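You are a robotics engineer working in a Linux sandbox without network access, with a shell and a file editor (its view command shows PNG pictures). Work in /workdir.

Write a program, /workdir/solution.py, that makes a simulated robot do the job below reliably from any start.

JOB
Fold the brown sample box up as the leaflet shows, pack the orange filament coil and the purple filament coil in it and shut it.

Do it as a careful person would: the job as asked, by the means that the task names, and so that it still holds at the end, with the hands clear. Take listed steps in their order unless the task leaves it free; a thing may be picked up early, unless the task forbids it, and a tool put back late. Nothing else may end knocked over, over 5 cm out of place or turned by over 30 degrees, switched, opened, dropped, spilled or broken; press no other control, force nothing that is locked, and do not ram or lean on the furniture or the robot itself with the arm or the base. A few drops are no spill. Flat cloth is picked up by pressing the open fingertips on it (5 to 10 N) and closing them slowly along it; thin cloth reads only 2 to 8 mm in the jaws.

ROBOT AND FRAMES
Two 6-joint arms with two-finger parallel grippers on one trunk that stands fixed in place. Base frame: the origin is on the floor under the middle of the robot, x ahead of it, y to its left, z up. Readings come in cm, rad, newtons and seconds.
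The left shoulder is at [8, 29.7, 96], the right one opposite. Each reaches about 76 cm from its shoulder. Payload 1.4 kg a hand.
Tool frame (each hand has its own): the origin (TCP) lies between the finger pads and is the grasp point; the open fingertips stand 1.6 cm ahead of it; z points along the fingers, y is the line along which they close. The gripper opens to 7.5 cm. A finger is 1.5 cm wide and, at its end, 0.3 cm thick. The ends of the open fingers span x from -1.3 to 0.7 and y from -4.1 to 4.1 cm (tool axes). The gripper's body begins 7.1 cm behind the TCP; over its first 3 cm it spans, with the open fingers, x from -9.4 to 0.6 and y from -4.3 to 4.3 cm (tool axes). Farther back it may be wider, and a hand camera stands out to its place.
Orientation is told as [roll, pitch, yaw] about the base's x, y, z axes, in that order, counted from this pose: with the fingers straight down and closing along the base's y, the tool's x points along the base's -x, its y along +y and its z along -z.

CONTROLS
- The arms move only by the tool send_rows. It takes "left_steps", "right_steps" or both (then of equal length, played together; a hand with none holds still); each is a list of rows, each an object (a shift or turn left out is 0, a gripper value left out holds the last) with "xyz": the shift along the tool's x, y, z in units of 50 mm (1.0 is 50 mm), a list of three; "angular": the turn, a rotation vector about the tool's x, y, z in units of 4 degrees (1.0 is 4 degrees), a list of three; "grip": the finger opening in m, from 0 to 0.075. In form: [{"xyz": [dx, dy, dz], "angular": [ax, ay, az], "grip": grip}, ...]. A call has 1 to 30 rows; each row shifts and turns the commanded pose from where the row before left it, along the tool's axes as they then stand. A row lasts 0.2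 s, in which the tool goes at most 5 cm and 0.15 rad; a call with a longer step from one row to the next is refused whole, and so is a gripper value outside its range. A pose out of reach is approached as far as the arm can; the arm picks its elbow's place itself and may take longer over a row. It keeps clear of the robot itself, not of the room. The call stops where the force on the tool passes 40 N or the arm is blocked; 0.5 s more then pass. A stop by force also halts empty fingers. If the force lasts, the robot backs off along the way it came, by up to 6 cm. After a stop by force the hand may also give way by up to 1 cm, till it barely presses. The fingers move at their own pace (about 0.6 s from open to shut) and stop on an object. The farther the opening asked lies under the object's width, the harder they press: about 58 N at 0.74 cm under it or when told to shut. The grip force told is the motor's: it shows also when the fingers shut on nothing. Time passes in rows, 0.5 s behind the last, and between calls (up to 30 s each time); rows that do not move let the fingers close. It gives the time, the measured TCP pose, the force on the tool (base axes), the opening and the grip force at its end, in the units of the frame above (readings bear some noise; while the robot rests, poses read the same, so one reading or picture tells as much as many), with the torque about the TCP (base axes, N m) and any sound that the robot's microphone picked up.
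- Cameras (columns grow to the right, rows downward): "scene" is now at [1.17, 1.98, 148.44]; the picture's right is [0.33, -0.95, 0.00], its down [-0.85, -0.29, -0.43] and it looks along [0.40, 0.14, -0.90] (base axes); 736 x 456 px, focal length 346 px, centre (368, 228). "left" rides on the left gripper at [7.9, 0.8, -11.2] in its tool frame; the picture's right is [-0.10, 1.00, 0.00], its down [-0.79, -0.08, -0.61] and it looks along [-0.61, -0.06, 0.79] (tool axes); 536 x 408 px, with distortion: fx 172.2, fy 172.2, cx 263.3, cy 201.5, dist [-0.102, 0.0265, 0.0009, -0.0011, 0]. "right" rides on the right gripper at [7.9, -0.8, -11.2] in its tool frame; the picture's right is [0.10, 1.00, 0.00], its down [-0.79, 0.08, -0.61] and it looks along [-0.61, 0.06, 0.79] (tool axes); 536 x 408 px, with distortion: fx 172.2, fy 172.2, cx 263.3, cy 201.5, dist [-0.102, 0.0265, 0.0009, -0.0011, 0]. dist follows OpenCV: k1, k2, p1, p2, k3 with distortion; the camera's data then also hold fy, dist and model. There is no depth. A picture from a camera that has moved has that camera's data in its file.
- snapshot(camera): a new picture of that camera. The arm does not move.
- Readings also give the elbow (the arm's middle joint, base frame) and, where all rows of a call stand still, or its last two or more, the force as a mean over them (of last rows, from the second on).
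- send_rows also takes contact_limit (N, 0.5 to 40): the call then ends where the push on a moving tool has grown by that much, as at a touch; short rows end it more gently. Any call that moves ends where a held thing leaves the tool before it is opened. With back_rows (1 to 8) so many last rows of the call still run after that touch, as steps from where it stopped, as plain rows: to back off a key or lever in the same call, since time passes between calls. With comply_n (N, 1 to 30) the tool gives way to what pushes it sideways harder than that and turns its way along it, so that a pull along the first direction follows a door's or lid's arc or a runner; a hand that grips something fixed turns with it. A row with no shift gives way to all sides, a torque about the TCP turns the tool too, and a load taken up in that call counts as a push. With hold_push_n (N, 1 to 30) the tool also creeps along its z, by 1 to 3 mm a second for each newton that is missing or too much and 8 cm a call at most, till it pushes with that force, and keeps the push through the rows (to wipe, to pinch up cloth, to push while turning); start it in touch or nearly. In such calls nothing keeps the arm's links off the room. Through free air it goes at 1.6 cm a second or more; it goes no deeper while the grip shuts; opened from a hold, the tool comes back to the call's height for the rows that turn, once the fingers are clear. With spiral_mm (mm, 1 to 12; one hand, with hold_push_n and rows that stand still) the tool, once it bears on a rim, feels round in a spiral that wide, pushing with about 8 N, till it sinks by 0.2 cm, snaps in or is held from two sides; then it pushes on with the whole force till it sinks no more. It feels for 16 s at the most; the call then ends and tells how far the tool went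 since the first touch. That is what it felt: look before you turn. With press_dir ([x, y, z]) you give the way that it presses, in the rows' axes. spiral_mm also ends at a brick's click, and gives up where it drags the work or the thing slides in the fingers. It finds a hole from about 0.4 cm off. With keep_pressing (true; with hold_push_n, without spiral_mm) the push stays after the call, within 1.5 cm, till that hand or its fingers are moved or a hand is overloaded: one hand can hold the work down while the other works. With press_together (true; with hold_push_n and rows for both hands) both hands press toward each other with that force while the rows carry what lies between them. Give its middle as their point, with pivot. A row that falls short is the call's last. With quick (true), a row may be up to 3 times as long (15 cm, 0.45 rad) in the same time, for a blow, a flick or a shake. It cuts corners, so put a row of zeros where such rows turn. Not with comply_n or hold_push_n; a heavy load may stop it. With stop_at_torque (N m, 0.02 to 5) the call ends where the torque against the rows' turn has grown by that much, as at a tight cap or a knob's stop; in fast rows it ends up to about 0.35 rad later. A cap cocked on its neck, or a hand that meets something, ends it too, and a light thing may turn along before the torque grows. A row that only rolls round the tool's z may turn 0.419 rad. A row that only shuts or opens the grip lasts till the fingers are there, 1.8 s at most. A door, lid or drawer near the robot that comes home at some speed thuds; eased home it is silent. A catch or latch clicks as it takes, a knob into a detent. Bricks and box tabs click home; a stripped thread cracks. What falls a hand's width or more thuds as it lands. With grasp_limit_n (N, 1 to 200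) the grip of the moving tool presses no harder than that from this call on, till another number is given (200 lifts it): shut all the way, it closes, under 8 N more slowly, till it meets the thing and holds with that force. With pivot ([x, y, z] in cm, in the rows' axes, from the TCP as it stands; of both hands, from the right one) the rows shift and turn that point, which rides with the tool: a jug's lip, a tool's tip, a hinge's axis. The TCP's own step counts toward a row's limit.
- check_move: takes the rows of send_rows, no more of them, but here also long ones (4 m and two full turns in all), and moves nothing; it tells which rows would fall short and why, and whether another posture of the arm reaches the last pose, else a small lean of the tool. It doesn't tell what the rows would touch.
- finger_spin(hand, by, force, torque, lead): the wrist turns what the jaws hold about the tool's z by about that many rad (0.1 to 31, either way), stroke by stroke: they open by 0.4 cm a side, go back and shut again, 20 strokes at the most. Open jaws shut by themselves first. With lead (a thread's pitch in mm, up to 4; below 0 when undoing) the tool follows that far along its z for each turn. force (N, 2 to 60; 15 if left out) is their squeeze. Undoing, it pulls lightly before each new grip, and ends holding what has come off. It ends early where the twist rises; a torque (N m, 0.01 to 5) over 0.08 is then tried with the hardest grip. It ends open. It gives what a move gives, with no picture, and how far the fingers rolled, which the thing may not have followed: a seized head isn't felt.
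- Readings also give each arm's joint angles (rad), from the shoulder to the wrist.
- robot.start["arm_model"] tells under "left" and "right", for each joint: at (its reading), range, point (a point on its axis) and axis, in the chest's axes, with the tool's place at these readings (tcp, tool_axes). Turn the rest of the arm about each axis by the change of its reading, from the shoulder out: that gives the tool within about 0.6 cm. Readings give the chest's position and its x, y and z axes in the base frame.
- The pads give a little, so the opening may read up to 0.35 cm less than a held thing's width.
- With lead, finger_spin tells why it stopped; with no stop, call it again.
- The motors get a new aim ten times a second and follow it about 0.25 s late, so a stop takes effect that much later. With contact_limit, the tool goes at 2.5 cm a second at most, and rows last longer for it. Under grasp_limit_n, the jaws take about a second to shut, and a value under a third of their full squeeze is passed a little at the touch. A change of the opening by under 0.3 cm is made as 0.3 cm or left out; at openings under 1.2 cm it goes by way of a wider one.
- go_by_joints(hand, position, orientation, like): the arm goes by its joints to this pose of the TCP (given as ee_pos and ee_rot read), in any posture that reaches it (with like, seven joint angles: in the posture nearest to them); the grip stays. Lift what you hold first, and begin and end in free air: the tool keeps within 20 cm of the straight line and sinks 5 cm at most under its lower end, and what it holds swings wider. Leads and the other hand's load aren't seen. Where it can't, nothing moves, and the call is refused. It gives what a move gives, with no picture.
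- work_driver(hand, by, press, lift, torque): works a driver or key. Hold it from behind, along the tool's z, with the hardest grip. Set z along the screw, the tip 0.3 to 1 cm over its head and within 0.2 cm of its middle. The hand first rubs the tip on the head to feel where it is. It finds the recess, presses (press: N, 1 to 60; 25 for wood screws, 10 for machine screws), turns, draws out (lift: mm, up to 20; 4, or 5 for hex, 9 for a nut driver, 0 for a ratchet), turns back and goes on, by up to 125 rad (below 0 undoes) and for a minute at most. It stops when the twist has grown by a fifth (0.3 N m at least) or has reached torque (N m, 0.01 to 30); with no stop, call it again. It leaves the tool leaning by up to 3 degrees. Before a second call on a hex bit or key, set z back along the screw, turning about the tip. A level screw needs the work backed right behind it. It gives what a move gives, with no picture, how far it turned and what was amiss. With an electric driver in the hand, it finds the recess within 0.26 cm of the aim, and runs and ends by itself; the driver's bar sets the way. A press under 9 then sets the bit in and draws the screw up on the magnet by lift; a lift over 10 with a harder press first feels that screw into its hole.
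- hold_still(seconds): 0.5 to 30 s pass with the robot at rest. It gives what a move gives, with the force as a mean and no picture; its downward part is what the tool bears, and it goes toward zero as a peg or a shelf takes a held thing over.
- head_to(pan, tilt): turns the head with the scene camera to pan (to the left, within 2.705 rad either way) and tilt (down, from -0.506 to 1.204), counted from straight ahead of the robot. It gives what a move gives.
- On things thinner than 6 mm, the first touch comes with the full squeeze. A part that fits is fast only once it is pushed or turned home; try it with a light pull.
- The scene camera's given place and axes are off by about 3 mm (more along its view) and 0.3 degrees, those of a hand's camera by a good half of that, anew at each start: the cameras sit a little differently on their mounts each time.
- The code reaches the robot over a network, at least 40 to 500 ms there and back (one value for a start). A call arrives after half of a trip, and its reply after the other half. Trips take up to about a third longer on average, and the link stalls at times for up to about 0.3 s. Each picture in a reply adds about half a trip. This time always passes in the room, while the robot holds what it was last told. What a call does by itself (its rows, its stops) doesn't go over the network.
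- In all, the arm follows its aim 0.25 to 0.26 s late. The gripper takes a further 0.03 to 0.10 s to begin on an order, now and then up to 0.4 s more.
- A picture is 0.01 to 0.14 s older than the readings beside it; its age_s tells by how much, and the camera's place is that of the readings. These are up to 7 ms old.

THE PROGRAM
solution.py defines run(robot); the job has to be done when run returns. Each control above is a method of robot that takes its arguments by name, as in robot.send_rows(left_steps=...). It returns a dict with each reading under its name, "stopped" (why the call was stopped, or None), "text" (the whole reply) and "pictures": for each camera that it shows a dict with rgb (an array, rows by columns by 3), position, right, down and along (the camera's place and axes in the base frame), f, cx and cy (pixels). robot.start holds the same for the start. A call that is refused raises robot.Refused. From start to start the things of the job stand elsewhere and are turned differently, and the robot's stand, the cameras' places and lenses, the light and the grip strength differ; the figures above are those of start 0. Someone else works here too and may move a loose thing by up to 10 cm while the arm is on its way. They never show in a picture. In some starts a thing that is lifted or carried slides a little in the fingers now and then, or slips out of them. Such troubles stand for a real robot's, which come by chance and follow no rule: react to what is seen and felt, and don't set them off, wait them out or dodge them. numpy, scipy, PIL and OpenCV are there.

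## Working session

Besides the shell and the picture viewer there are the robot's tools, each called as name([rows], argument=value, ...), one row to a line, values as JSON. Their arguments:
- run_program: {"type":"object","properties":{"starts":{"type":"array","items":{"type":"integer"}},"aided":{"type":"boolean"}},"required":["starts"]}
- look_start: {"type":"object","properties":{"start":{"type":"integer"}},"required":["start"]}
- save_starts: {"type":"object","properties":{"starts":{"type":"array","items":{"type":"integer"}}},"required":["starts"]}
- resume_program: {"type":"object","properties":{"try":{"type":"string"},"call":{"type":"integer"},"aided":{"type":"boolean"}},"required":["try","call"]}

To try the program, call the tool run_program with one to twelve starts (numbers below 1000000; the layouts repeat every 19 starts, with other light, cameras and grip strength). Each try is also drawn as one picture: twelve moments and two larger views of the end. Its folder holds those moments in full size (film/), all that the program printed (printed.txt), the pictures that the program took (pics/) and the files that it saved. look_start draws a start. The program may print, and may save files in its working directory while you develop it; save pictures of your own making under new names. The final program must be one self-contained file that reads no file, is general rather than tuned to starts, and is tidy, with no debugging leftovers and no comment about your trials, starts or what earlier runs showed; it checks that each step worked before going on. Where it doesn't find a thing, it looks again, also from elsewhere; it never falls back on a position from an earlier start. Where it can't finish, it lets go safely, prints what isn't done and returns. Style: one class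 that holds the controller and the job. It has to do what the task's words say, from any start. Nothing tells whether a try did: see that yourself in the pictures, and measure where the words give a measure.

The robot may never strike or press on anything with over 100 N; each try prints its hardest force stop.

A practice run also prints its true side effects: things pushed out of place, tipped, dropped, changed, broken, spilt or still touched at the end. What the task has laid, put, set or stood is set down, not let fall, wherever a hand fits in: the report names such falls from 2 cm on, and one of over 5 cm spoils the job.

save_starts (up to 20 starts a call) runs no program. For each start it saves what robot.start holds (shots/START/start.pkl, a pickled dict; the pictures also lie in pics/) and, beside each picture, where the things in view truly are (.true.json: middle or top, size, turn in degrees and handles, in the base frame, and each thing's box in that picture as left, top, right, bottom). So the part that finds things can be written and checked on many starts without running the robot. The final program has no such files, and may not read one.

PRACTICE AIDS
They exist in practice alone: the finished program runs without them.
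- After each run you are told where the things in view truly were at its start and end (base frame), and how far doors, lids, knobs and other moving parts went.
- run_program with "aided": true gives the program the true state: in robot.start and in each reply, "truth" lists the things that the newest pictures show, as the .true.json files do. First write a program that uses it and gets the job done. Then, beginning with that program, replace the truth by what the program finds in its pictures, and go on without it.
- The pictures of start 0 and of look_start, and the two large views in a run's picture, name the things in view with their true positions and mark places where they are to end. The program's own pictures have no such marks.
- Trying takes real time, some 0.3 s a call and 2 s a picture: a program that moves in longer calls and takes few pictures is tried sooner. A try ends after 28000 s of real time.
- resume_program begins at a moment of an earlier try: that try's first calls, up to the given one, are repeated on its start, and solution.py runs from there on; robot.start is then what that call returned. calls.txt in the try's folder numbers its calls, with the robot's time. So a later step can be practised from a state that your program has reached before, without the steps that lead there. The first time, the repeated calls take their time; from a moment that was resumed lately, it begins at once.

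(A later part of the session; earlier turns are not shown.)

```bash
cd /workdir && wc -l src/*.py && cat src/c_job.py
```

```text
  418 src/a_head.py
  412 src/b_ctrl.py
  773 src/c_job.py
  115 src/dev.py
 1718 total

    # ---- trying a step till it has worked ----

    def achieve(self, aim, done, step, unsure=None, tries=4):
        """Repeat a step till its aim is met. After a halt, let go and find the box anew; unsure gives
        the angle and spread of the folds that the halted step may have changed."""
        for _ in range(tries):
            if done():
                return
            try:
                step()
                self.wary = True
            except Halted:
                for name, guess in (unsure or {}).items():
                    self.expect(name, *guess)
                before = self.state[BOX].copy()
                self.locate(np.arange(-30, 31, 3))
                self.wary = self.off_place(before) > 2
        if not done():
            raise Stuck(aim)

    # ---- sliding the box ----

    def on_floor(self, hand, u, v, height, press=0.0, step=None):
        """The shut fingertips over the box's floor, so far from its middle towards that hand, leaning from the other."""
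        side = 1 if hand == "left" else -1
        pitch = np.interp(self.point(u, side * v, 0)[0], [27, 34], [-10, 15])  # near the trunk, the camera must stay clear of it
        return self.at((u, side * v, height), lean(0, -90 * side, 28, pitch), 0, push=(0, 0, -press), step=step)

    def hold_floor(self, hand, u, v):
        self.swing(**{hand: self.on_floor(hand, u, v + 1.5, 10)})
        self.look(hand)
        self.move(**{hand: [self.on_floor(hand, u, v, 2), self.on_floor(hand, u, v, CARD, step=0.7),
                            self.on_floor(hand, u, v, CARD, 4)]})
        self.insist(**{hand: [self.on_floor(hand, u, v, CARD, 17 if hand == "left" else 8)]})

    def leave_floor(self, hand, u, v, away=1.5):
        self.move(**{hand: [self.on_floor(hand, u, v, CARD), self.on_floor(hand, u, v + 1.5, 10),
                            self.on_floor(hand, u, v + away, 10 + away / 7)]})

    def carry(self, hand, place):
        """Slide the box, which that hand holds, to this x, y and yaw."""
        position, rotation = self.aimed(hand)
        tip, rotation = self.local(position + rotation @ TIPS), yawed(-self.state[2]) @ rotation
        self.state[BOX] = place
        self.loosen(0.5, 1.5)
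        self.move(1.5, **{hand: [self.at(tip, rotation)]})

    def drag_box(self, place):
        """Press the fingertips on the blank and slide it towards this x, y and yaw; turning it takes both hands."""
        slant, most = 11 * np.sin(np.radians(self.state[2])), 5 if self.fold(("side", 1)) < 20 else 2
        u = dict(zip(HANDS, np.clip(40 - self.state[0] + np.array([slant, -slant]), -5, most)))
        misses = {hand: self.solve(hand, *self.on_floor(hand, u[hand], 11, CARD)[:2])[1] for hand in HANDS}
        hands = HANDS if max(misses.values()) < 0.3 else [min(HANDS, key=misses.get)]

        def pressing(height, press=0.0, step=None):
            return {hand: self.on_floor(hand, u[hand], 11 if hands == HANDS else 5, height,
                                        press * (9 if hand == "left" else 7), step) for hand in hands}

        def through(*stages):
            self.move(**{hand: [stage[hand] for stage in stages] for hand in hands})

        self.swing(**pressing(9))
        for hand in hands:
            self.look(hand)
        start = self.state[BOX].copy()
        way = np.clip(place - start, -40, 40) * [1, 1, hands == HANDS]
        through(pressing(8), pressing(2), pressing(CARD, step=0.7), pressing(CARD, 1))
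        stages = [pressing(CARD, 1, 1.5)]
        for part in steps(0, 1, 1 / max(np.linalg.norm(way * [1, 1, 0.2]), 1)):
            self.state[BOX] = start + part * way
            stages.append({hand: point._replace(push=point.push + 4.2 * unit(point.position - stages[-1][hand].position))
                           for hand, point in pressing(CARD, 1, 1.5).items()})
        through(*stages[1:])
        through(pressing(CARD), pressing(9))
        self.loosen(1, 3 if hands == HANDS else 7)
        self.look(hands[0])
        if "right" in hands:
            self.stand_by("right")

    def shift_box(self, place):
        """Take the box by the top of a side wall and slide it to this x, y and yaw."""
        side = 1 if self.state[0] + place[0] < 72 else -1

        def across(out, up, grip, step=None):
            return self.at((side * (7.65 + out), 1.5, up), lean(-90), grip, step=step)

        self.stand_by("right")
        self.swing(left=across(0, 9, 4))
        self.look("left")
        self.move(left=[across(0, 8, 4), across(0, 4.2, 4, 1.2), across(0, 4.2, 0.3), across(0, 4.2, 0)])
        self.check_grasp("left")
        self.carry("left", place)
        self.move(left=[across(0, 4.2, 3.5), across(0.3, 9, 4)])
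        self.loosen(0.5, 1.5)
        self.look("left")

    def bring_box(self, place, slack=3.5):
        for _ in range(4):
            if self.off_place(place) > slack:
                (self.shift_box if self.clicks else self.drag_box)(place)

    def stand_by(self, hand):
        """Wait high up beside the box, out of the other hand's way."""
        self.swing(**{hand: self.at((0, 14, 12), lean(0), 0) if hand == "left" else self.above(32, -25, 14, lean(0), 0)})

    # ---- raising a panel from the table ----

    def jaws(self, name, inner, roll, gap, grip=None, press=0.0, step=None, even=False):
        """The left jaws across a crease: the inner fingertip so far out and up from it, the outer one raised by roll."""
        crease = CREASES[name]
        outward = np.append(polar(1, crease.bearing), 0)
        aside = -np.sign(lean(crease.yaw)[:, 1] @ outward) * gap / 2
        point = self.at(np.append(crease.place, inner[1]) + inner[0] * outward, lean(crease.yaw, crease.bearing, roll),
                        gap if grip is None else grip, aside, (0, 0, -press), step)
        return point._replace(contact=TIPS) if even else point

    def most_roll(self, name, inner, gap):
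        joints = self.aim["left"]
        for roll in range(15, CREASES[name].roll + 1, 5):
            joints, miss = self.solve("left", *self.jaws(name, inner, roll + 2, gap)[:2], joints)
            if miss > 0.3:
                return max(roll - 5, 15)
        return roll

    def review(self, name, angle, spread, shift=0.4):
        """Look at a panel that has just been let go."""
        if self.unsure["left"]:
            self.anchor("left")
        self.expect(name, angle, spread)
        self.loosen(shift, 2 * shift)
        self.look("left")

    def pry(self, name):
        """Pinch the panel between its crease and its edge and roll the hand, so that it stays up a little."""
        out, up = polar(CREASES[name].width, self.fold(name))
        gap, most = min(out + 1.9, 7.5), min(self.most_roll(name, (0, CARD), out), 45)
        inner, level = out + 0.55 - gap, -2.3
        landed = self.jaws(name, (inner, CARD), level, gap, press=11, even=True)
        self.move(left=[self.jaws(name, (inner, 1.4 + up), level, gap), self.jaws(name, (inner, CARD), level, gap, step=0.5)])
        self.move(left=[landed] + [landed._replace(grip=grip, step=ONE_ROW) for grip in steps(gap, out - 0.2, 0.45)]
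                  + [self.jaws(name, (-0.3, CARD), roll, out + 0.1, out - (0.5 if roll < 24 else 0.8),
                               min(17, 11 + 2 * (roll + 3)), ONE_ROW)
                     for roll in np.r_[[level + 1] * 3, steps(level + 1, 16, 3.2), steps(16, most, 5)]])
        self.move(left=[self.jaws(name, (-0.3, 0.6), most, 7.5), self.jaws(name, (-0.5, 4), 0.7 * most, 7.5),
                        self.jaws(name, (-1, 5.5), -2, 7.5)])
        self.review(name, self.fold(name) + 10, 8)

    def bend(self, name, angle, place):
        """Clamp the raised panel's edge, slide the box to its place by it, and lay the panel over to this angle."""
        width, start = CREASES[name].width, self.fold(name)
        out, up = polar(width, start)
        depth = min(up - 0.1, 2.4)
        radius = width - depth

        def clamped(angle):
            inner = polar(radius, angle) + polar(CARD / 2, angle + 90) + [0, CARD / 2]
            return self.jaws(name, inner, angle - 90, CARD, 0, 3, ONE_ROW)

        path = [self.jaws(name, (out - 6, up + 1.5), 0, 7.5), self.jaws(name, (out - 6, up - depth + 0.3), 0, 7.5, step=1)]
        for rising in np.arange(start, 89, 8):
            edge, gap = polar(width, rising), min(depth / np.tan(np.radians(rising)), out) + CARD
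            path.append(self.jaws(name, (edge[0] + 0.15 - gap, edge[1] - depth + 0.15), 0, gap, press=3, step=ONE_ROW))
        self.move(left=path + [clamped(90)])
        self.check_grasp("left")
        if self.off_place(place) > 0.7:
            self.carry("left", place)
        angle = min(angle, 90 + self.most_roll(name, polar(radius, 135), CARD))
        self.move(left=[clamped(a) for a in steps(90, angle, 5)])
        self.wait(2)
        rest = 0.6 * angle - 5
        out, up = polar(width, rest)
        self.move(left=[clamped(a) for a in steps(angle, 82, 7)]
                  + [self.jaws(name, (out - 5, up - 1.5), 0, 7.5, step=1), self.jaws(name, (out - 5, up + 1.5), 0, 7.5)])
        self.review(name, rest, 10, 0.7)

    def press_over(self, name, angle):
        """With one fingertip holding the box down behind the crease, lay the panel over with the other."""
        width, press = CREASES[name].width, 20
        out, up = polar(width, self.fold(name))
        behind = min(6.7 - out, width + 0.8)
        roll = min(self.most_roll(name, (-behind, CARD), 4), 35)
        radius = min(behind * np.sin(np.radians(roll)), width - 1.2)

        def pressing(angle):
            span = polar(radius, angle) + polar(CARD / 2, angle - 90) + [behind, -0.3]
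            return self.jaws(name, (-behind, 0.45), bearing_of(span), np.hypot(*span),
                             press=press, step=ONE_ROW, even=True)

        path = [self.jaws(name, (-behind, up + 1.5), 2, 7.5), self.jaws(name, (-behind, CARD), 2, 7.5, step=1.2),
                self.jaws(name, (-behind, CARD), 2, 7.5, press=press)]
        shut = behind * np.cos(np.radians(roll)) + CARD
        path += [self.jaws(name, (-behind, CARD + 0.15 * part), 2 + part * (roll - 2), 7.5 + part ** 2 * (shut - 7.5),
                           press=press, step=ONE_ROW) for part in steps(0, 1, 0.11)]
        self.move(left=path + [pressing(a) for a in steps(90 + roll, angle, 5)])
        self.wait(2)
        rest = 0.6 * angle - 8
        self.move(left=[self.jaws(name, (-behind, CARD), 15, 7.5, press=15, step=1),
                        self.jaws(name, (-behind, CARD), 2, 7.5, step=1), self.jaws(name, (-behind, width + 1.5), 2, 7.5)])
        self.review(name, rest, 10, 0.7)

    def crease(self, name, least, rest, place, onward):
        """Work a panel up step by step towards the rest angle, while the box goes from one place on to the other."""
        if self.fold(name) < 22:
            self.bring_box(place)
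        self.swing(left=self.jaws(name, (-1, 9), -2, 7.5))
        self.move(left=[self.jaws(name, (-1, 4 + polar(3, self.fold(name))[1]), -2, 7.5)])
        self.look("left")
        if self.off_place(place) > 6 and self.fold(name) < 22:
            raise Halted("the box has been moved")
        presses = 0
        for _ in range(7):
            if self.fold(name) >= least or presses == 2:
                break
            try:
                if self.fold(name) < 22:
                    self.pry(name)
                elif self.fold(name) < 46:
                    self.bend(name, min(130, (rest + 5) / 0.6), onward)
                else:
                    self.press_over(name, min((rest + 10) / 0.6 + 10 * presses, 178))
                    presses += 1
            except Halted:
                self.back_off("left", 9)
                self.review(name, self.fold(name) + 10, 12, 0.8)
        self.move(left=[self.jaws(name, (-3, 9), 0, 7.5)])

    def raise_panel(self, name, least, rest, place, onward):
        self.achieve(f"a panel does not stay up: {name}", lambda: self.fold(name) > least - 5,
                     lambda: self.crease(name, least, rest, place, onward), {name: (0.6 * rest, 10)})

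    def lay_side(self, side):
        """While the right hand holds the box down, lay a side wall over onto the floor, so that it springs back upright."""
        name, hold = ("side", side), (-0.75 - 1.75 * side, 4)

        def touching(out, up, inward=0.0, down=0.0, step=None):
            return self.at((side * (7.65 + out), 4, up), lean(-90, -90, 18), 0, push=(-side * inward, 0, -down), step=step)

        out, force, inside = polar(5.8, self.fold(name))[0], 3.0, -3.7
        self.swing(left=touching(out + 2, 10))
        self.hold_floor("right", *hold)
        self.move(left=[touching(out + 2, 9), touching(out + 2, 4), touching(out + 0.4, 4, step=0.8),
                        touching(0.4, 4, 1.5, step=0.7), touching(-1.5, 3.6, force, step=0.6),
                        touching(inside, 3.1, force, 1, 0.5)])
        with suppress(Halted):
            for _ in range(4):
                short = side * self.tip("left")[0] - 7.65 - inside
                if short < 0.2:
                    break
                force += min(1.2 * short, 1.5)
                self.move(left=[touching(inside, 3.1, force, 1)])
            self.move(left=[touching(inside, 2.9, force, 3, 0.3)])
            self.wait(1)
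        self.move(left=[touching(inside, 3.3, step=1), touching(-2, 4.2), touching(1.5, 4.5), touching(1.5, 10)])
        self.leave_floor("right", *hold, 27)
        for end in (-1, 1):
            self.expect(("ear", side, end), -2, 4)
        self.review(name, 80, 5, 0.5)

    def raise_side(self, side):
        name = ("side", side)
        self.raise_panel(name, 48, 70, (self.far_x if side > 0 else self.near_x, 16, 0), (self.near_x + (side > 0), 16, 0))
        with suppress(Stuck):
            self.achieve("", lambda: self.fold(name) > 76, lambda: self.lay_side(side), {name: (70, 6)}, 2)
        self.achieve("a side wall does not stay up", lambda: self.fold(name) > 68, lambda: self.lay_side(side), {name: (70, 6)}, 2)

    # ---- the ears ----

    def on_ear(self, ear, angle, height, grip, press=0.0, step=None):
        """The jaws across an ear that stands at this angle, the fingertips so far up its side wall."""
        _, side, end = ear
        rotation, shift = panel_frames({("side", side): min(self.fold(("side", side)) + 5, 90), ear: angle})[ear]
        x, z = np.array([0, side * end, 0]), np.array([-side, 0, 0])
        tip = rotation @ [side * (7.65 + height), end * (7.82 + (3.4 if side < 0 else 4.4)), 0] + shift
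        tool = np.array([x, np.cross(z, x), z]).T @ about([0, 1, 0], -20 * (side > 0))
        return self.at(tip, rotation @ tool, grip, push=(0, 0, -press), step=step)

    def twist_ear(self, hand, ear, angle, press):
        """Pinch an ear from above and turn it this far in, so that it springs back to about a right angle."""
< truncated lines 286-505 >
...ey stay up a little."""
        self.swing(left=self.on_flap(0, self.fold("flap") - 90, 9, 4.5))
        self.look("left")
        start = self.fold("flap") - 90
        self.move(left=[self.on_flap(0, start, 6.5, 4.5), self.on_flap(0, start, 3, 4.5, 1.2), self.on_flap(0, start, 3, 0.3),
                        self.on_flap(0, start, 3, 0)])
        self.check_grasp("left")
        self.move(left=[self.on_flap(a, start + 0.9 * a, 3, 0, ONE_ROW) for a in steps(0, 62, 3)])
        self.move(left=[self.on_flap(a, start + 0.9 * a, 3, 0, ONE_ROW) for a in steps(62, 31, 4)]
                  + [self.on_flap(30, start + 28, 3, 4.5), self.on_flap(30, start + 28, 8, 4.5), self.on_flap(30, 0, 11, 4.5)])
        self.expect("back", 16, 3)
        self.expect("lid", 1, 2)
        self.look("left")

    def beyond_lid(self):
        """The way of the left fingertips from above, round the flap and down behind the lid."""
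        back, lid = self.fold("back"), self.fold("lid")
        return [self.nudging("left", lid_face(back + 12, lid, 24), 20, step=3),
                self.nudging("left", lid_face(back - 8, lid, 21), 52), self.nudging("left", lid_face(back - 8, lid, 13), 52)]

    def raise_back(self):
        """While the right hand holds the box down, push the back wall upright once."""
        self.bring_box(self.lid_place, 2)
        self.swing(left=self.on_flap(self.fold("back"), -15, 9, 4.5))
        self.hold_floor("right", 1, -2)
        if self.fold("back") < 10:
            self.lift_back()
        back, lid = self.fold("back"), self.fold("lid")
        self.move(left=self.beyond_lid())
        self.move(left=[self.nudging("left", lid_face(a, lid + 4, np.interp(a, [30, 70], [13, 7])), 52, (-1.5, 0), ONE_ROW)
                        for a in np.r_[steps(back - 8, 93, 4), 93, 93]])
        self.expect("back", 33, 4.1)
        self.expect("lid", 1, 2)
        self.move(left=[self.nudging("left", lid_face(a, lid, radius), 52) for a, radius in ((65, 7), (45, 11))]
                  + self.beyond_lid()[::-1])
        self.leave_floor("right", 1, -2, 27)
        self.look("right")

    def on_lid(self, lid, force, step=0.6):
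        return self.nudging("left", lid_face(90, lid, 6), 42, -polar(force, lid - 5), step)

    def lower_lid(self):
        """With the right hand against the front wall, push the back wall upright and the lid half down."""
        self.swing(left=self.beyond_lid()[0], right=self.nudging("right", (-15, 10), 45))
        self.look("right")
        back, rest = self.fold("back"), self.fold("lid")
        self.move(right=[self.nudging("right", (-11, 4.6), 52), self.nudging("right", (-8.6, 4.6), 52, step=0.7)],
                  left=self.beyond_lid() + [self.nudging("left", lid_face(back - 5, rest, 6.5), 62)])
        for back, lid, radius, roll, force, dip in ((back, 0, 6, 62, 1, 0), (65, 8, 5, 62, 2, 5), (80, 10, 4.6, 60, 3, 10),
                                                    (90, 18, 4.5, 56, 3, 20), (90, 32, 4.8, 52, 3, 25), (90, 46, 5.4, 47, 2.5, 30)):
            self.move(left=[self.nudging("left", lid_face(back, max(lid, rest), radius), roll, -polar(force, dip), 0.6)],
                      right=[self.nudging("right", (-8.55, 4.6), 52, (0.4 * polar(force, dip)[0], 0))])
        self.move(left=[self.on_lid(58, 2)])
        self.move(right=[self.nudging("right", (-12.5, 5.5), 52), self.nudging("right", (-14, 13), 45)])
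        self.expect("back", 89, 1.5)
        self.expect("lid", 62, 4.1)
        self.expect("flap", self.fold("flap") + 3, 3)
        self.loosen(0.8, 2)
        self.look("right")

    def tuck_flap(self):
        """Fold the flap under with the right fingertips and lead it down behind the front wall."""
        def guiding(lid, flap, push=(0, 0), step=0.5):
            return self.nudging("right", lid_face(90, lid, 3.4, flap), 32, push, step)

        start, rest = self.fold("lid"), self.fold("flap")
        self.move(right=[guiding(start, rest - 30, step=2), guiding(start, rest - 4)])
        for lid, flap, push, force in ((start, rest + 12, (1, 0), 2), (start, 98, (2, 0), 2.5), (start + 1, 114, (2.5, 0), 3),
                                       (71, 112, (2.5, -0.5), 4), (76, 106, (2, -1), 5)):
            self.move(right=[guiding(lid, flap, push)], left=[self.on_lid(lid - start + 58, force)])
        self.move(left=[self.on_lid(76, 5)],
                  right=[self.nudging("right", (-8.5, 7.8), 35, step=0.6), self.nudging("right", (-14, 12), 45)])
        self.expect("lid", 80, 4.1)
        self.expect("flap", 95, 6)
        self.loosen(0.6, 2)
        self.look("right")
        if self.fold("flap") < 80:
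            raise Halted("the flap is not behind the front wall")

    def press_lid(self):
        def pressing(lid, force, step=None):
            return self.nudging("right", lid_face(90, lid, 13.5), 30, (0, -force), step)

        self.move(right=[self.nudging("right", (-9, 13), 35), pressing(70, 0)])
        self.insist(right=[pressing(90, 4, 0.5)], left=[self.on_lid(90, 4, 0.3)])
        self.insist(right=[pressing(90, 9)])
        self.wait(3)
        self.move(left=[self.on_lid(90, 0), self.nudging("left", (7, 13), 30)])
        self.move(right=[pressing(90, 0), self.nudging("right", (-5.5, 8), 30, step=0.5), self.nudging("right", (-14, 14), 45)])
        self.wait(3)
        for name, spread in (("back", 3), ("lid", 6), ("flap", 3)):
            self.expect(name, 90, spread)
        self.loosen(0.6, 2)
        self.look("right")

    def close_lid(self):
        self.bring_box(self.lid_place)
        self.lower_lid()
        self.tuck_flap()
        self.press_lid()

    # ---- the coils ----

    def on_coil(self, middle, bearing, pitch, height, grip=None, step=None, press=0.0):
        """The right jaws across a coil's wall, on its right as seen along a bearing."""
        return self.above(*(middle + polar(COIL_WALL, bearing - 90)), height, lean(bearing, pitch=pitch), grip, step, press)

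    def reaching(self, middle):
        """The bearing of a place from the right shoulder, and the least pitch with which the hand reaches a coil there."""
        bearing = bearing_of(middle - self.arms["right"].points[0, :2])
        for pitch in (15, 25, 31, 37, 42, 47):
            if max(self.solve("right", *self.on_coil(middle, bearing, pitch, height)[:2])[1] for height in (0.4, 7)) < 0.1:
                break
        return bearing, pitch

    def take_coil(self, colour):
        """Go over a coil, see where it lies now, and lift it by its wall; gives the hand's pitch."""
        for _ in range(3):
            aim = self.coils[colour]
            bearing, pitch = self.reaching(aim)
            self.swing(right=self.on_coil(aim - polar((pitch - 15) / 6, bearing), bearing, pitch, 9, 5.5))
            middle = find_coil(self.rectified("right", self.picture("right")), colour)
            if middle is None and self.wary:
                raise Halted("the coil is not where it was")
            self.coils[colour] = aim if middle is None else middle
            if np.linalg.norm(self.coils[colour] - aim) < 3:
                break
        grasp = (self.coils[colour], *self.reaching(self.coils[colour]))
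        self.move(right=[self.on_coil(*grasp, 7, 5.5), self.on_coil(*grasp, 3), self.on_coil(*grasp, 0.3, step=1)])
        self.move(right=[self.on_coil(*grasp, 0.3, 0)] * 7, grasp_limit_n=30)
        self.check_grasp("right", 1.1, 2.6)
        self.move(right=[self.on_coil(*grasp, 2.5, step=1)])
        self.check_grasp("right", 1.1, 2.6)
        return grasp[2]

    def set_coil(self, middle, bearing, pitch, base):
        """Lower the held coil onto what lies so high, and let go."""
        place = (middle, bearing, pitch)
        self.insist(right=[self.on_coil(*place, base + 2, step=1.5), self.on_coil(*place, base + 0.3, step=0.7, press=2)])
        self.move(right=[self.on_coil(*place, base + 0.3, 2.7)] * 3 + [self.on_coil(*place, 10, step=1.5)], grasp_limit_n=200)

    def room(self, middle):
        """The free room round a coil at this place, to the box and to where it and the right fingers will be at work."""
        rotations, shifts = placed_panels(self.state)
        box = np.vstack([SIDES[name][0] @ rotation[:2, :2].T + shift[:2] for name, rotation, shift in zip(NAMES, rotations, shifts)])
        x, y, _ = self.front_place
        zones = [[(a, b) for a in xs for b in (low, 60)]
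                 for xs, low in (((self.far_x - 13.5, self.near_x + 13.5), y - 16.5), ((x - 2, x + 7), y - 22))]
        return -max(cv2.pointPolygonTest(cv2.convexHull(np.float32(points)), tuple(map(float, middle)), True)
                    for points in [box] + zones) - COIL_RADIUS

    def put_aside(self, colour):
        """Move a coil to the nearest free spot on the table."""
        def cost(spot):
            crowded = max(1.5 - self.room(spot), 0) + sum(max(13.5 - np.linalg.norm(spot - self.coils[other]), 0)
                                                         for other in COILS if other != colour)
            return np.linalg.norm(spot - self.coils[colour]) + 8 * crowded

        self.find_coils(*COILS)
        spot = min((np.array([x, y]) for x in np.arange(self.table.near + 6, 58) for y in np.arange(self.table.right + 3.5, 0)), key=cost)
        pitch = self.take_coil(colour)
        bearing, least = self.reaching(spot)
        self.move(right=[self.on_coil(spot, bearing, max(pitch, least), 3)])
        self.set_coil(spot, bearing, max(pitch, least), 0)
        self.find_coils(*COILS)

    def clear_coils(self):
        self.find_coils(*COILS)
        for colour in COILS:
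            with suppress(Stuck):
                self.achieve("", lambda: self.room(self.coils[colour]) > -0.3, lambda: self.put_aside(colour), tries=3)

    def off_middle(self, colour):
        """Where a coil lies, in (u, v) from its place in the box."""
        return self.local([*self.coils[colour], TABLE])[:2] - COIL_PLACE

    def check_coil(self, colour, base):
        """From over the box, see where this coil has got to."""
        camera = self.picture("right")
        self.track("right", camera)
        middle = find_coil(self.rectified("right", camera), colour, base)
        if middle is None:
            self.find_coils(colour)
        else:
            self.coils[colour] = middle

    def centre_coil(self, colour, base):
        """Push a coil that lies in the box to the middle, from within its ring."""
        off = self.off_middle(colour)
        path = [(off, 9, 2.5), (off, base + 0.6, 1.5), (-2.9 * unit(off), base + 0.6, 0.6), (np.zeros(2), base + 1, 1), (np.zeros(2), 10, 2.5)]
        points = [self.at((*(COIL_PLACE + place), height), lean(0, pitch=20), 0, step=step) for place, height, step in path]
        self.swing(right=points[0])
        self.move(right=points[1:])
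        self.check_coil(colour, base)

    def pack_coil(self, colour, base):
        if np.abs(self.off_middle(colour)).max() < 4:
            return self.centre_coil(colour, base)
        try:
            pitch = self.take_coil(colour)
            self.move(right=[self.on_coil(self.coils[colour], self.reaching(self.coils[colour])[0], pitch, 10)])
            self.swing(right=self.on_coil(self.point(*COIL_PLACE, 0)[:2], self.state[2], pitch, 10))
            self.check_grasp("right", 1.1, 2.6)
            self.look("right")
        except Halted:
            if 1.1 < self.gap("right") < 2.6 and self.grip["right"] == 0:
                back = (self.coils[colour], *self.reaching(self.coils[colour]))
                self.swing(right=self.on_coil(*back, 10))
                self.set_coil(*back, 0)
            self.find_coils(colour)
            raise
        middle = self.point(*COIL_PLACE, 0)[:2]
        self.move(right=[self.on_coil(middle, self.state[2], pitch, 8)])
        self.set_coil(middle, self.state[2], pitch, base)
        self.check_coil(colour, base)

    # ---- the job ----

    def lay_out(self):
        """Find the things, learn the arms' errors from the blank, and choose where the box is worked."""
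        self.state[BOX] = 40, 10, 0
        self.table = find_table(self.locate(np.arange(-180, 180, 3)))
        self.near_x = max(38, self.table.near + 8.5)
        self.far_x = np.clip(self.table.far - 17, 33, self.near_x)
        self.front_place = (max(38, self.table.near + 7), 8, 0)
        self.lid_place = (self.front_place[0], 6, 0)
        x, y = np.clip(self.state[:2] - [3, 0], [30, 8], [42, 22])
        for k in range(2):
            self.swing(left=self.above(x, y + 12 + 3 * k, 10 - 4 * k, lean(-10 - 40 * k, -30, 15 + 20 * k), 0),
                       right=self.above(x, y - 22 - 3 * k, 14 - 3 * k, lean(30 + 30 * k, 60, 30 + 10 * k), 0))
            for hand in HANDS:
                self.track(hand, self.picture(hand))
        self.back_off("left")
        self.clear_coils()
        place = (self.far_x, 19, 0)
        self.achieve("the blank cannot be brought within reach", lambda: self.off_place(place) < 2.5,
                     lambda: self.bring_box(place, 2.5))

    def fold_up(self):
        far, near = (self.far_x, 10, 0), (self.near_x, 10, 0)
        ears = [("ear", side, 1) for side in (-1, 1)]
        self.raise_panel("inner", 37, 45, (self.far_x, 19, 0), (self.far_x, 16, 0))
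        for side in (1, -1):
            self.raise_side(side)
        self.clear_coils()
        self.fold_ears()
        self.fold_front()
        with suppress(Stuck):
            self.achieve("", lambda: min(map(self.fold, ears)) >= 86, self.tuck_ears, {ear: (80, 7) for ear in ears}, 2)
        self.raise_panel("flap", 64, 72, far, far)
        self.raise_panel(("wing", 1), 86, 88, far, near)
        self.raise_panel(("wing", -1), 86, 88, near, near)
        self.achieve("the back wall does not come up", lambda: self.fold("back") > 22, self.raise_back, {"back": (25, 5)})

    def pack(self):
        self.find_coils(*COILS)
        for level, colour in enumerate(sorted(COILS, key=lambda colour: self.coils[colour][0])):
            self.achieve(f"the {colour} coil is not in the box", lambda: np.abs(self.off_middle(colour)).max() < 1.2,
                         lambda: self.pack_coil(colour, CARD + level * COIL_HEIGHT), tries=7)

    def shut(self):
        self.achieve("the lid does not stay shut", lambda: self.fold("lid") + self.fold("back") > 168, self.close_lid,
                     {"back": (50, 8), "lid": (35, 10), "flap": (70, 6)})

    def work(self):
        stages = [("laying out the blank", self.lay_out), ("folding the box", self.fold_up),
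                  ("packing the coils", self.pack), ("shutting the box", self.shut)]
        try:
            while stages:
                stages[0][1]()
                stages.pop(0)
        except (Stuck, Halted, self.robot.Refused) as trouble:
            print(f"Not done: {', '.join(name for name, _ in stages)} ({trouble}).")
        with suppress(Halted, self.robot.Refused):
            self.park(*HANDS)
```

```bash
cd /workdir && sed -n 284,508p src/c_job.py
```

```text
        self.move(**{hand: [self.on_ear(ear, start, 6.5, gap), self.on_ear(ear, start, height, gap, step=1),
                            self.on_ear(ear, start, height, 0.3), self.on_ear(ear, start, height, 0)]})
        self.check_grasp(hand)
        self.move(**{hand: [self.on_ear(ear, a, height, 0, np.interp(a, [0, 70], [0, press]), ONE_ROW)
                            for a in steps(start, angle, 6)]})
        rest = 0.6 * angle - 5
        self.move(**{hand: [self.on_ear(ear, a, height, 0, press, ONE_ROW) for a in steps(angle, rest, 7)]
                     + [self.on_ear(ear, rest, height, 3), self.on_ear(ear, rest, 9, 3)]})
        self.expect(ear, rest - 8, 8)
        self.expect(("side", ear[1]), self.fold(("side", ear[1])), 3)
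        self.loosen(0.7, 3)
        self.look(hand)

    def on_inner(self, u, radius, grip, step=None, front=0.0, roll=None, force=0.0):
        """The right jaws across the inner wall, so far up it; it stands on the front wall's end and leans by roll."""
        roll = self.fold("top") + self.fold("inner") - 93 if roll is None else roll
        out, up = polar(5.81, front) + polar(0.68, front + self.fold("top")) + polar(radius, 90 + roll)
        return self.at((u, -8.15 - out, CARD / 2 + up), lean(0, -90, roll, 12 if u else 22), grip,
                       push=(0, *polar(force, 90 - front)), step=step)

    def take_inner(self, u):
        self.swing(right=raised(self.on_inner(u, 8, 4.5), 6))
        self.look("right")
        self.move(right=[self.on_inner(u, 7.5, 4.5), self.on_inner(u, 3.6, 4.5, 1.2), self.on_inner(u, 3.6, 0.3),
                         self.on_inner(u, 3.6, 0)])
        self.check_grasp("right")

    def leave_inner(self, u):
        self.move(right=[self.on_inner(u, 3.6, 4.5), self.on_inner(u, 8, 4.5), raised(self.on_inner(u, 8, 4.5), 6)])

    def fold_three_ears(self, ears):
        """The right hand holds the box by its inner wall while the left one turns these ears in."""
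        self.bring_box((self.near_x, 16, 0), 6)
        self.stand_by("left")
        self.take_inner(5)
        self.carry("right", (self.near_x, 16, 0))
        for ear in ears:
            for _ in range(2):
                if self.fold(ear) < EAR_IN:
                    self.twist_ear("left", ear, 160 if ear[2] > 0 else 152, 3)
        self.stand_by("left")
        self.carry("right", self.front_place)
        self.leave_inner(5)

    def fold_last_ear(self, ear):
        """The left hand holds the box down while the right one turns this ear in."""
        self.bring_box(self.front_place)
        self.hold_floor("left", 0, 11)
        self.twist_ear("right", ear, 150, 0)
        self.swing(right=self.at((0, -20, 13), lean(0, 90, 30), 0))
        self.leave_floor("left", 0, 11)

    def fold_ears(self):
        *ears, last = ("ear", 1, 1), ("ear", -1, 1), ("ear", -1, -1), ("ear", 1, -1)
        self.achieve("the ears do not stay in", lambda: min(map(self.fold, ears)) >= EAR_IN,
                     lambda: self.fold_three_ears(ears), {ear: (50, 10) for ear in ears})
        self.achieve("the last ear does not stay in", lambda: self.fold(last) >= EAR_IN,
                     lambda: self.fold_last_ear(last), {last: (50, 10)})

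    # ---- the front wall ----

    def lift_front(self):
        """Lift the front wall by the inner wall, so that it stays half up."""
        self.take_inner(0)
        start = self.fold("top") + self.fold("inner") - 93
        self.move(right=[self.on_inner(0, 3.6, 0, ONE_ROW, a, np.interp(a, [0, 52, 77], [start, 8, 17]), 3.5)
                         for a in steps(0, 77, 4)])
        self.move(right=[self.on_inner(0, 3.6, 0, ONE_ROW, a, np.interp(a, [40, 77], [-6, 17])) for a in steps(77, 40, 6)]
                  + [self.on_inner(0, 3.6, 4.5, None, 39, -7), self.on_inner(0, 8, 4.5, None, 39, -7)])
        self.expect("front", 38, 6)
        self.expect("inner", self.fold("inner") + 5, 4)

    def straddle(self, outer, inner, push, step):
        """One right fingertip outside the front wall, the other over the inner wall, both given as (v, w)."""
        span = np.subtract(inner, outer)
        gap, roll = np.hypot(*span), bearing_of(span)
        return self.at((1, *outer), lean(0, 90, roll, 10), gap, -gap / 2, (0, *push), step)._replace(contact=TIPS)

    def folding(self, height, top, total, radius, ahead, down):
        """The outer fingertip so high on the upright front wall, the inner one so far along the inner wall."""
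        return self.straddle((-8.3, height), inner_face(90, top, total, radius), (ahead, -down), 0.4)

    def on_front(self, height, grip, press=0.0, pitch=10, step=0.5):
        """The right jaws across the folded front wall."""
        return self.at((1, -7.8, height), lean(0, pitch=pitch), grip, push=(0, 0, -press), step=step)

    def raise_front(self):
        """Push the front wall upright and begin to fold the inner wall over."""
        def pushing(front, off=0.0, force=0.0, step=None):
            total, roll = self.fold("top") + self.fold("inner"), np.interp(front, [0, 60], [52, 62])
            if total > 72:  # the inner wall already hangs over the box, so the front wall itself takes the push
                outer = [-8.3 - off, CARD / 2] + polar(3.5, 180 - front)
                return self.straddle(outer, outer + polar(6.6, 58), (force, 0), step)
            inner = inner_face(front, self.fold("top"), total + 5 * force, 4) - [off, 0]
            return self.straddle(inner - polar(np.clip(inner[1] - 2.6, CARD, 6.2), roll), inner, (force, 0), step)

        self.swing(right=raised(pushing(self.fold("front"), 4), 7))
        self.move(right=[pushing(self.fold("front"), 4)])
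        self.look("right")
        start = self.fold("front")
        if start < 22:
            raise Halted("the front wall has not come up")
        self.move(right=[pushing(start, 3.5), pushing(start, step=1)]
                  + [pushing(a, 0, 1.5, ONE_ROW) for a in steps(start, 88, 3.5)])
        self.move(right=[self.folding(3.6, 25, 58, 3, 3, 1), self.folding(3.6, 28, 64, 2.2, 2, 3)])
        self.expect("front", 89, 2)
        self.expect("top", self.fold("top") + 4, 3)
        self.expect("inner", max(self.fold("inner"), 58), 4)
        for side in (-1, 1):
            self.expect(("ear", side, -1), 92, 3)

    def on_back_ears(self, height, gap, press=0.0, step=None):
        """The open left fingers laid across the top edges of both back ears."""
        v = 7.82 + polar(3.7, (self.fold(("ear", -1, 1)) + self.fold(("ear", 1, 1))) / 2)[0]
        return self.at((0, v - 1.7, height - 0.3), lean(-90, -90, 55), gap, push=(0, -0.22 * press, -press), step=step)

    def pull_sides(self):
        """Press on the back ears and draw them together, which stands the side walls upright."""
        self.move(left=[self.on_floor("left", 1, 2.5, CARD), self.on_floor("left", 1, 4, 10), self.on_back_ears(10, 7.5)])
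        self.track("left", self.picture("left"))
        self.move(left=[self.on_back_ears(7.5, 7.5), self.on_back_ears(6.2, 7.5, 0, 0.5), self.on_back_ears(6.2, 7.5, 8, 0.5)])
        self.move(left=[self.on_back_ears(6.2 - 0.7 * part, 7.5 - 2.4 * part, 10, ONE_ROW) for part in steps(0, 1, 0.15)])

    def lock_inner(self):
        """Fold the top and the inner wall over, pinch that to the front wall, and press its tabs home with the palm."""
        self.insist(right=[self.folding(2.8, 50, 90, 1.9, 4, 5), self.folding(2.2, 70, 112, 1.9, 5, 10)])
        for slope, radius, ahead, down in ((38, 1.9, 5, 16), (45, 2.1, 5, 18), (55, 2.4, 4, 16), (65, 2.8, 2, 10), (75, 3.2, 2, 8)):
            v, w = inner_face(90, 90, 90 + slope, radius)
            self.insist(right=[self.folding(w - (v + 8.3) / np.tan(np.radians(slope)), 90, 90 + slope, radius, ahead, down)])
        self.insist(right=[self.on_front(1.3, 2.3, 4, 25, 1), self.on_front(0.7, 2, 7, 30)])
        for gap, press in ((0.95, 13), (1.0, 16), (0.9, 18), (0.95, 20), (1.05, 20)):
            self.insist(right=[self.on_front(0.6, 0, 8, 30)] * 6)
            locked = self.clicks  # one more press after the click seats the wall fully
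            self.insist(right=[self.on_front(0.6, gap, 8, 30)] * 2 + [self.on_front(0.6, gap, 8, 42, 1)])
            with suppress(Halted):
                for pitch in (48, 53):
                    self.move(right=[self.on_front(0.8, gap, press, pitch, 1)._replace(contact=PALM)] * 4)
            if locked:
                break
        self.insist(right=[self.on_front(0.8, 1.3, 3, 30, 1), self.on_front(1.5, 1.3, 0, 10, 1)],
                    left=[self.on_back_ears(6.5, 6), self.on_back_ears(10, 6)])
        if not self.clicks:
            raise Halted("the tabs have not clicked home")
        self.leave_front()

    def leave_front(self):
        self.move(right=[self.on_front(1.5, 3.5), self.on_front(9, 3.5, step=2)])

    def close_front(self):
        self.bring_box(self.front_place)
        self.hold_floor("left", 1, 2.5)
        if self.fold("front") < 22:
            self.lift_front()
        self.raise_front()
        self.pull_sides()
        self.lock_inner()

    def fold_front(self):
        unsure = {"front": (40, 9), "inner": (65, 10), **{("ear", side, 1): (70, 5) for side in (-1, 1)}}
        self.achieve("the inner wall's tabs do not click home", lambda: self.clicks, self.close_front, unsure)
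        for name, angle in (("front", 90), ("top", 85), ("inner", 95)):
            self.expect(name, angle, 0.7)
        for side in (-1, 1):
            self.expect(("side", side), 90, 1)
            self.expect(("ear", side, -1), 90, 0.5)
            self.expect(("ear", side, 1), 70, 6)
        self.loosen(0.6, 2)

    def tuck_ear(self, side):
        """Sweep a back ear round and pinch it against its side wall, so that it stays at a right angle."""
        def sweeping(angle, height=4.0, grip=None, step=ONE_ROW):
            along, across = polar(4.2, angle)
            gap = min(across + np.interp(angle, [140, 180], [0.9, 0]) + 2 * CARD, 7.5)
            return self.at((side * (7.35 - across + gap / 2), 8.62 + along, height), lean(-90, -90, 27),
                           gap if grip is None else grip, step=step)

        ear = ("ear", side, 1)
        self.swing(left=sweeping(max(self.fold(ear) - 25, 15), 9.5))
        self.look("left")
        start = max(self.fold(ear) - 25, 15)
        self.move(left=[sweeping(start, 7, step=2.5), sweeping(start, step=1.2)]
                  + [sweeping(a) for a in steps(start, 180, 6)] + [sweeping(180, grip=0)] * 4)
        self.move(left=[sweeping(a) for a in steps(180, 85, 12)] + [sweeping(80, 9.5, step=2.5)])
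        self.expect(ear, 97, 6)
        self.look("left")

    def tuck_ears(self):
        """The right hand holds the box by its front wall while the left one sets the back ears."""
        self.swing(right=self.on_front(9, 3.5))
        self.look("right")
        self.move(right=[self.on_front(7.5, 3.5, step=2), self.on_front(1.5, 3.5, step=1.2), self.on_front(1.5, 0.9),
                         self.on_front(1.5, 0, 3)])
        self.check_grasp("right", 0.5)
        if self.off_place(self.front_place) > 2:
            self.carry("right", self.front_place)
        for side in (-1, 1):
            if self.fold(("ear", side, 1)) < 86:
                self.tuck_ear(side)
        self.stand_by("left")
        self.carry("right", (self.far_x, 10, 0))
        self.leave_front()
        self.stand_by("right")

    # ---- the back wall and the lid ----

    def on_flap(self, back, roll, radius, grip, step=None):
        """The left jaws across the flap while the back wall and the lid stand at this angle."""
        out, up = polar(21.14, back) + polar(radius, 90 + roll)
        return self.at((0, 8.15 + out, CARD / 2 + up), lean(0, 90, roll, 15), grip, step=step)

    def nudging(self, hand, place, roll, push=(0, 0), step=None):
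        """The shut fingertips at (v, w), pointing towards the other hand by roll."""
        return self.at((0, *place), lean(0, -90 if hand == "left" else 90, roll, 10), 0, push=(0, *push), step=step)

    def lift_back(self):
        """Lift the back wall and the lid by the flap, so that they stay up a little."""
        self.swing(left=self.on_flap(0, self.fold("flap") - 90, 9, 4.5))
        self.look("left")
        start = self.fold("flap") - 90
        self.move(left=[self.on_flap(0, start, 6.5, 4.5), self.on_flap(0, start, 3, 4.5, 1.2), self.on_flap(0, start, 3, 0.3),
                        self.on_flap(0, start, 3, 0)])
        self.check_grasp("left")
        self.move(left=[self.on_flap(a, start + 0.9 * a, 3, 0, ONE_ROW) for a in steps(0, 62, 3)])
        self.move(left=[self.on_flap(a, start + 0.9 * a, 3, 0, ONE_ROW) for a in steps(62, 31, 4)]
                  + [self.on_flap(30, start + 28, 3, 4.5), self.on_flap(30, start + 28, 8, 4.5), self.on_flap(30, 0, 11, 4.5)])
```

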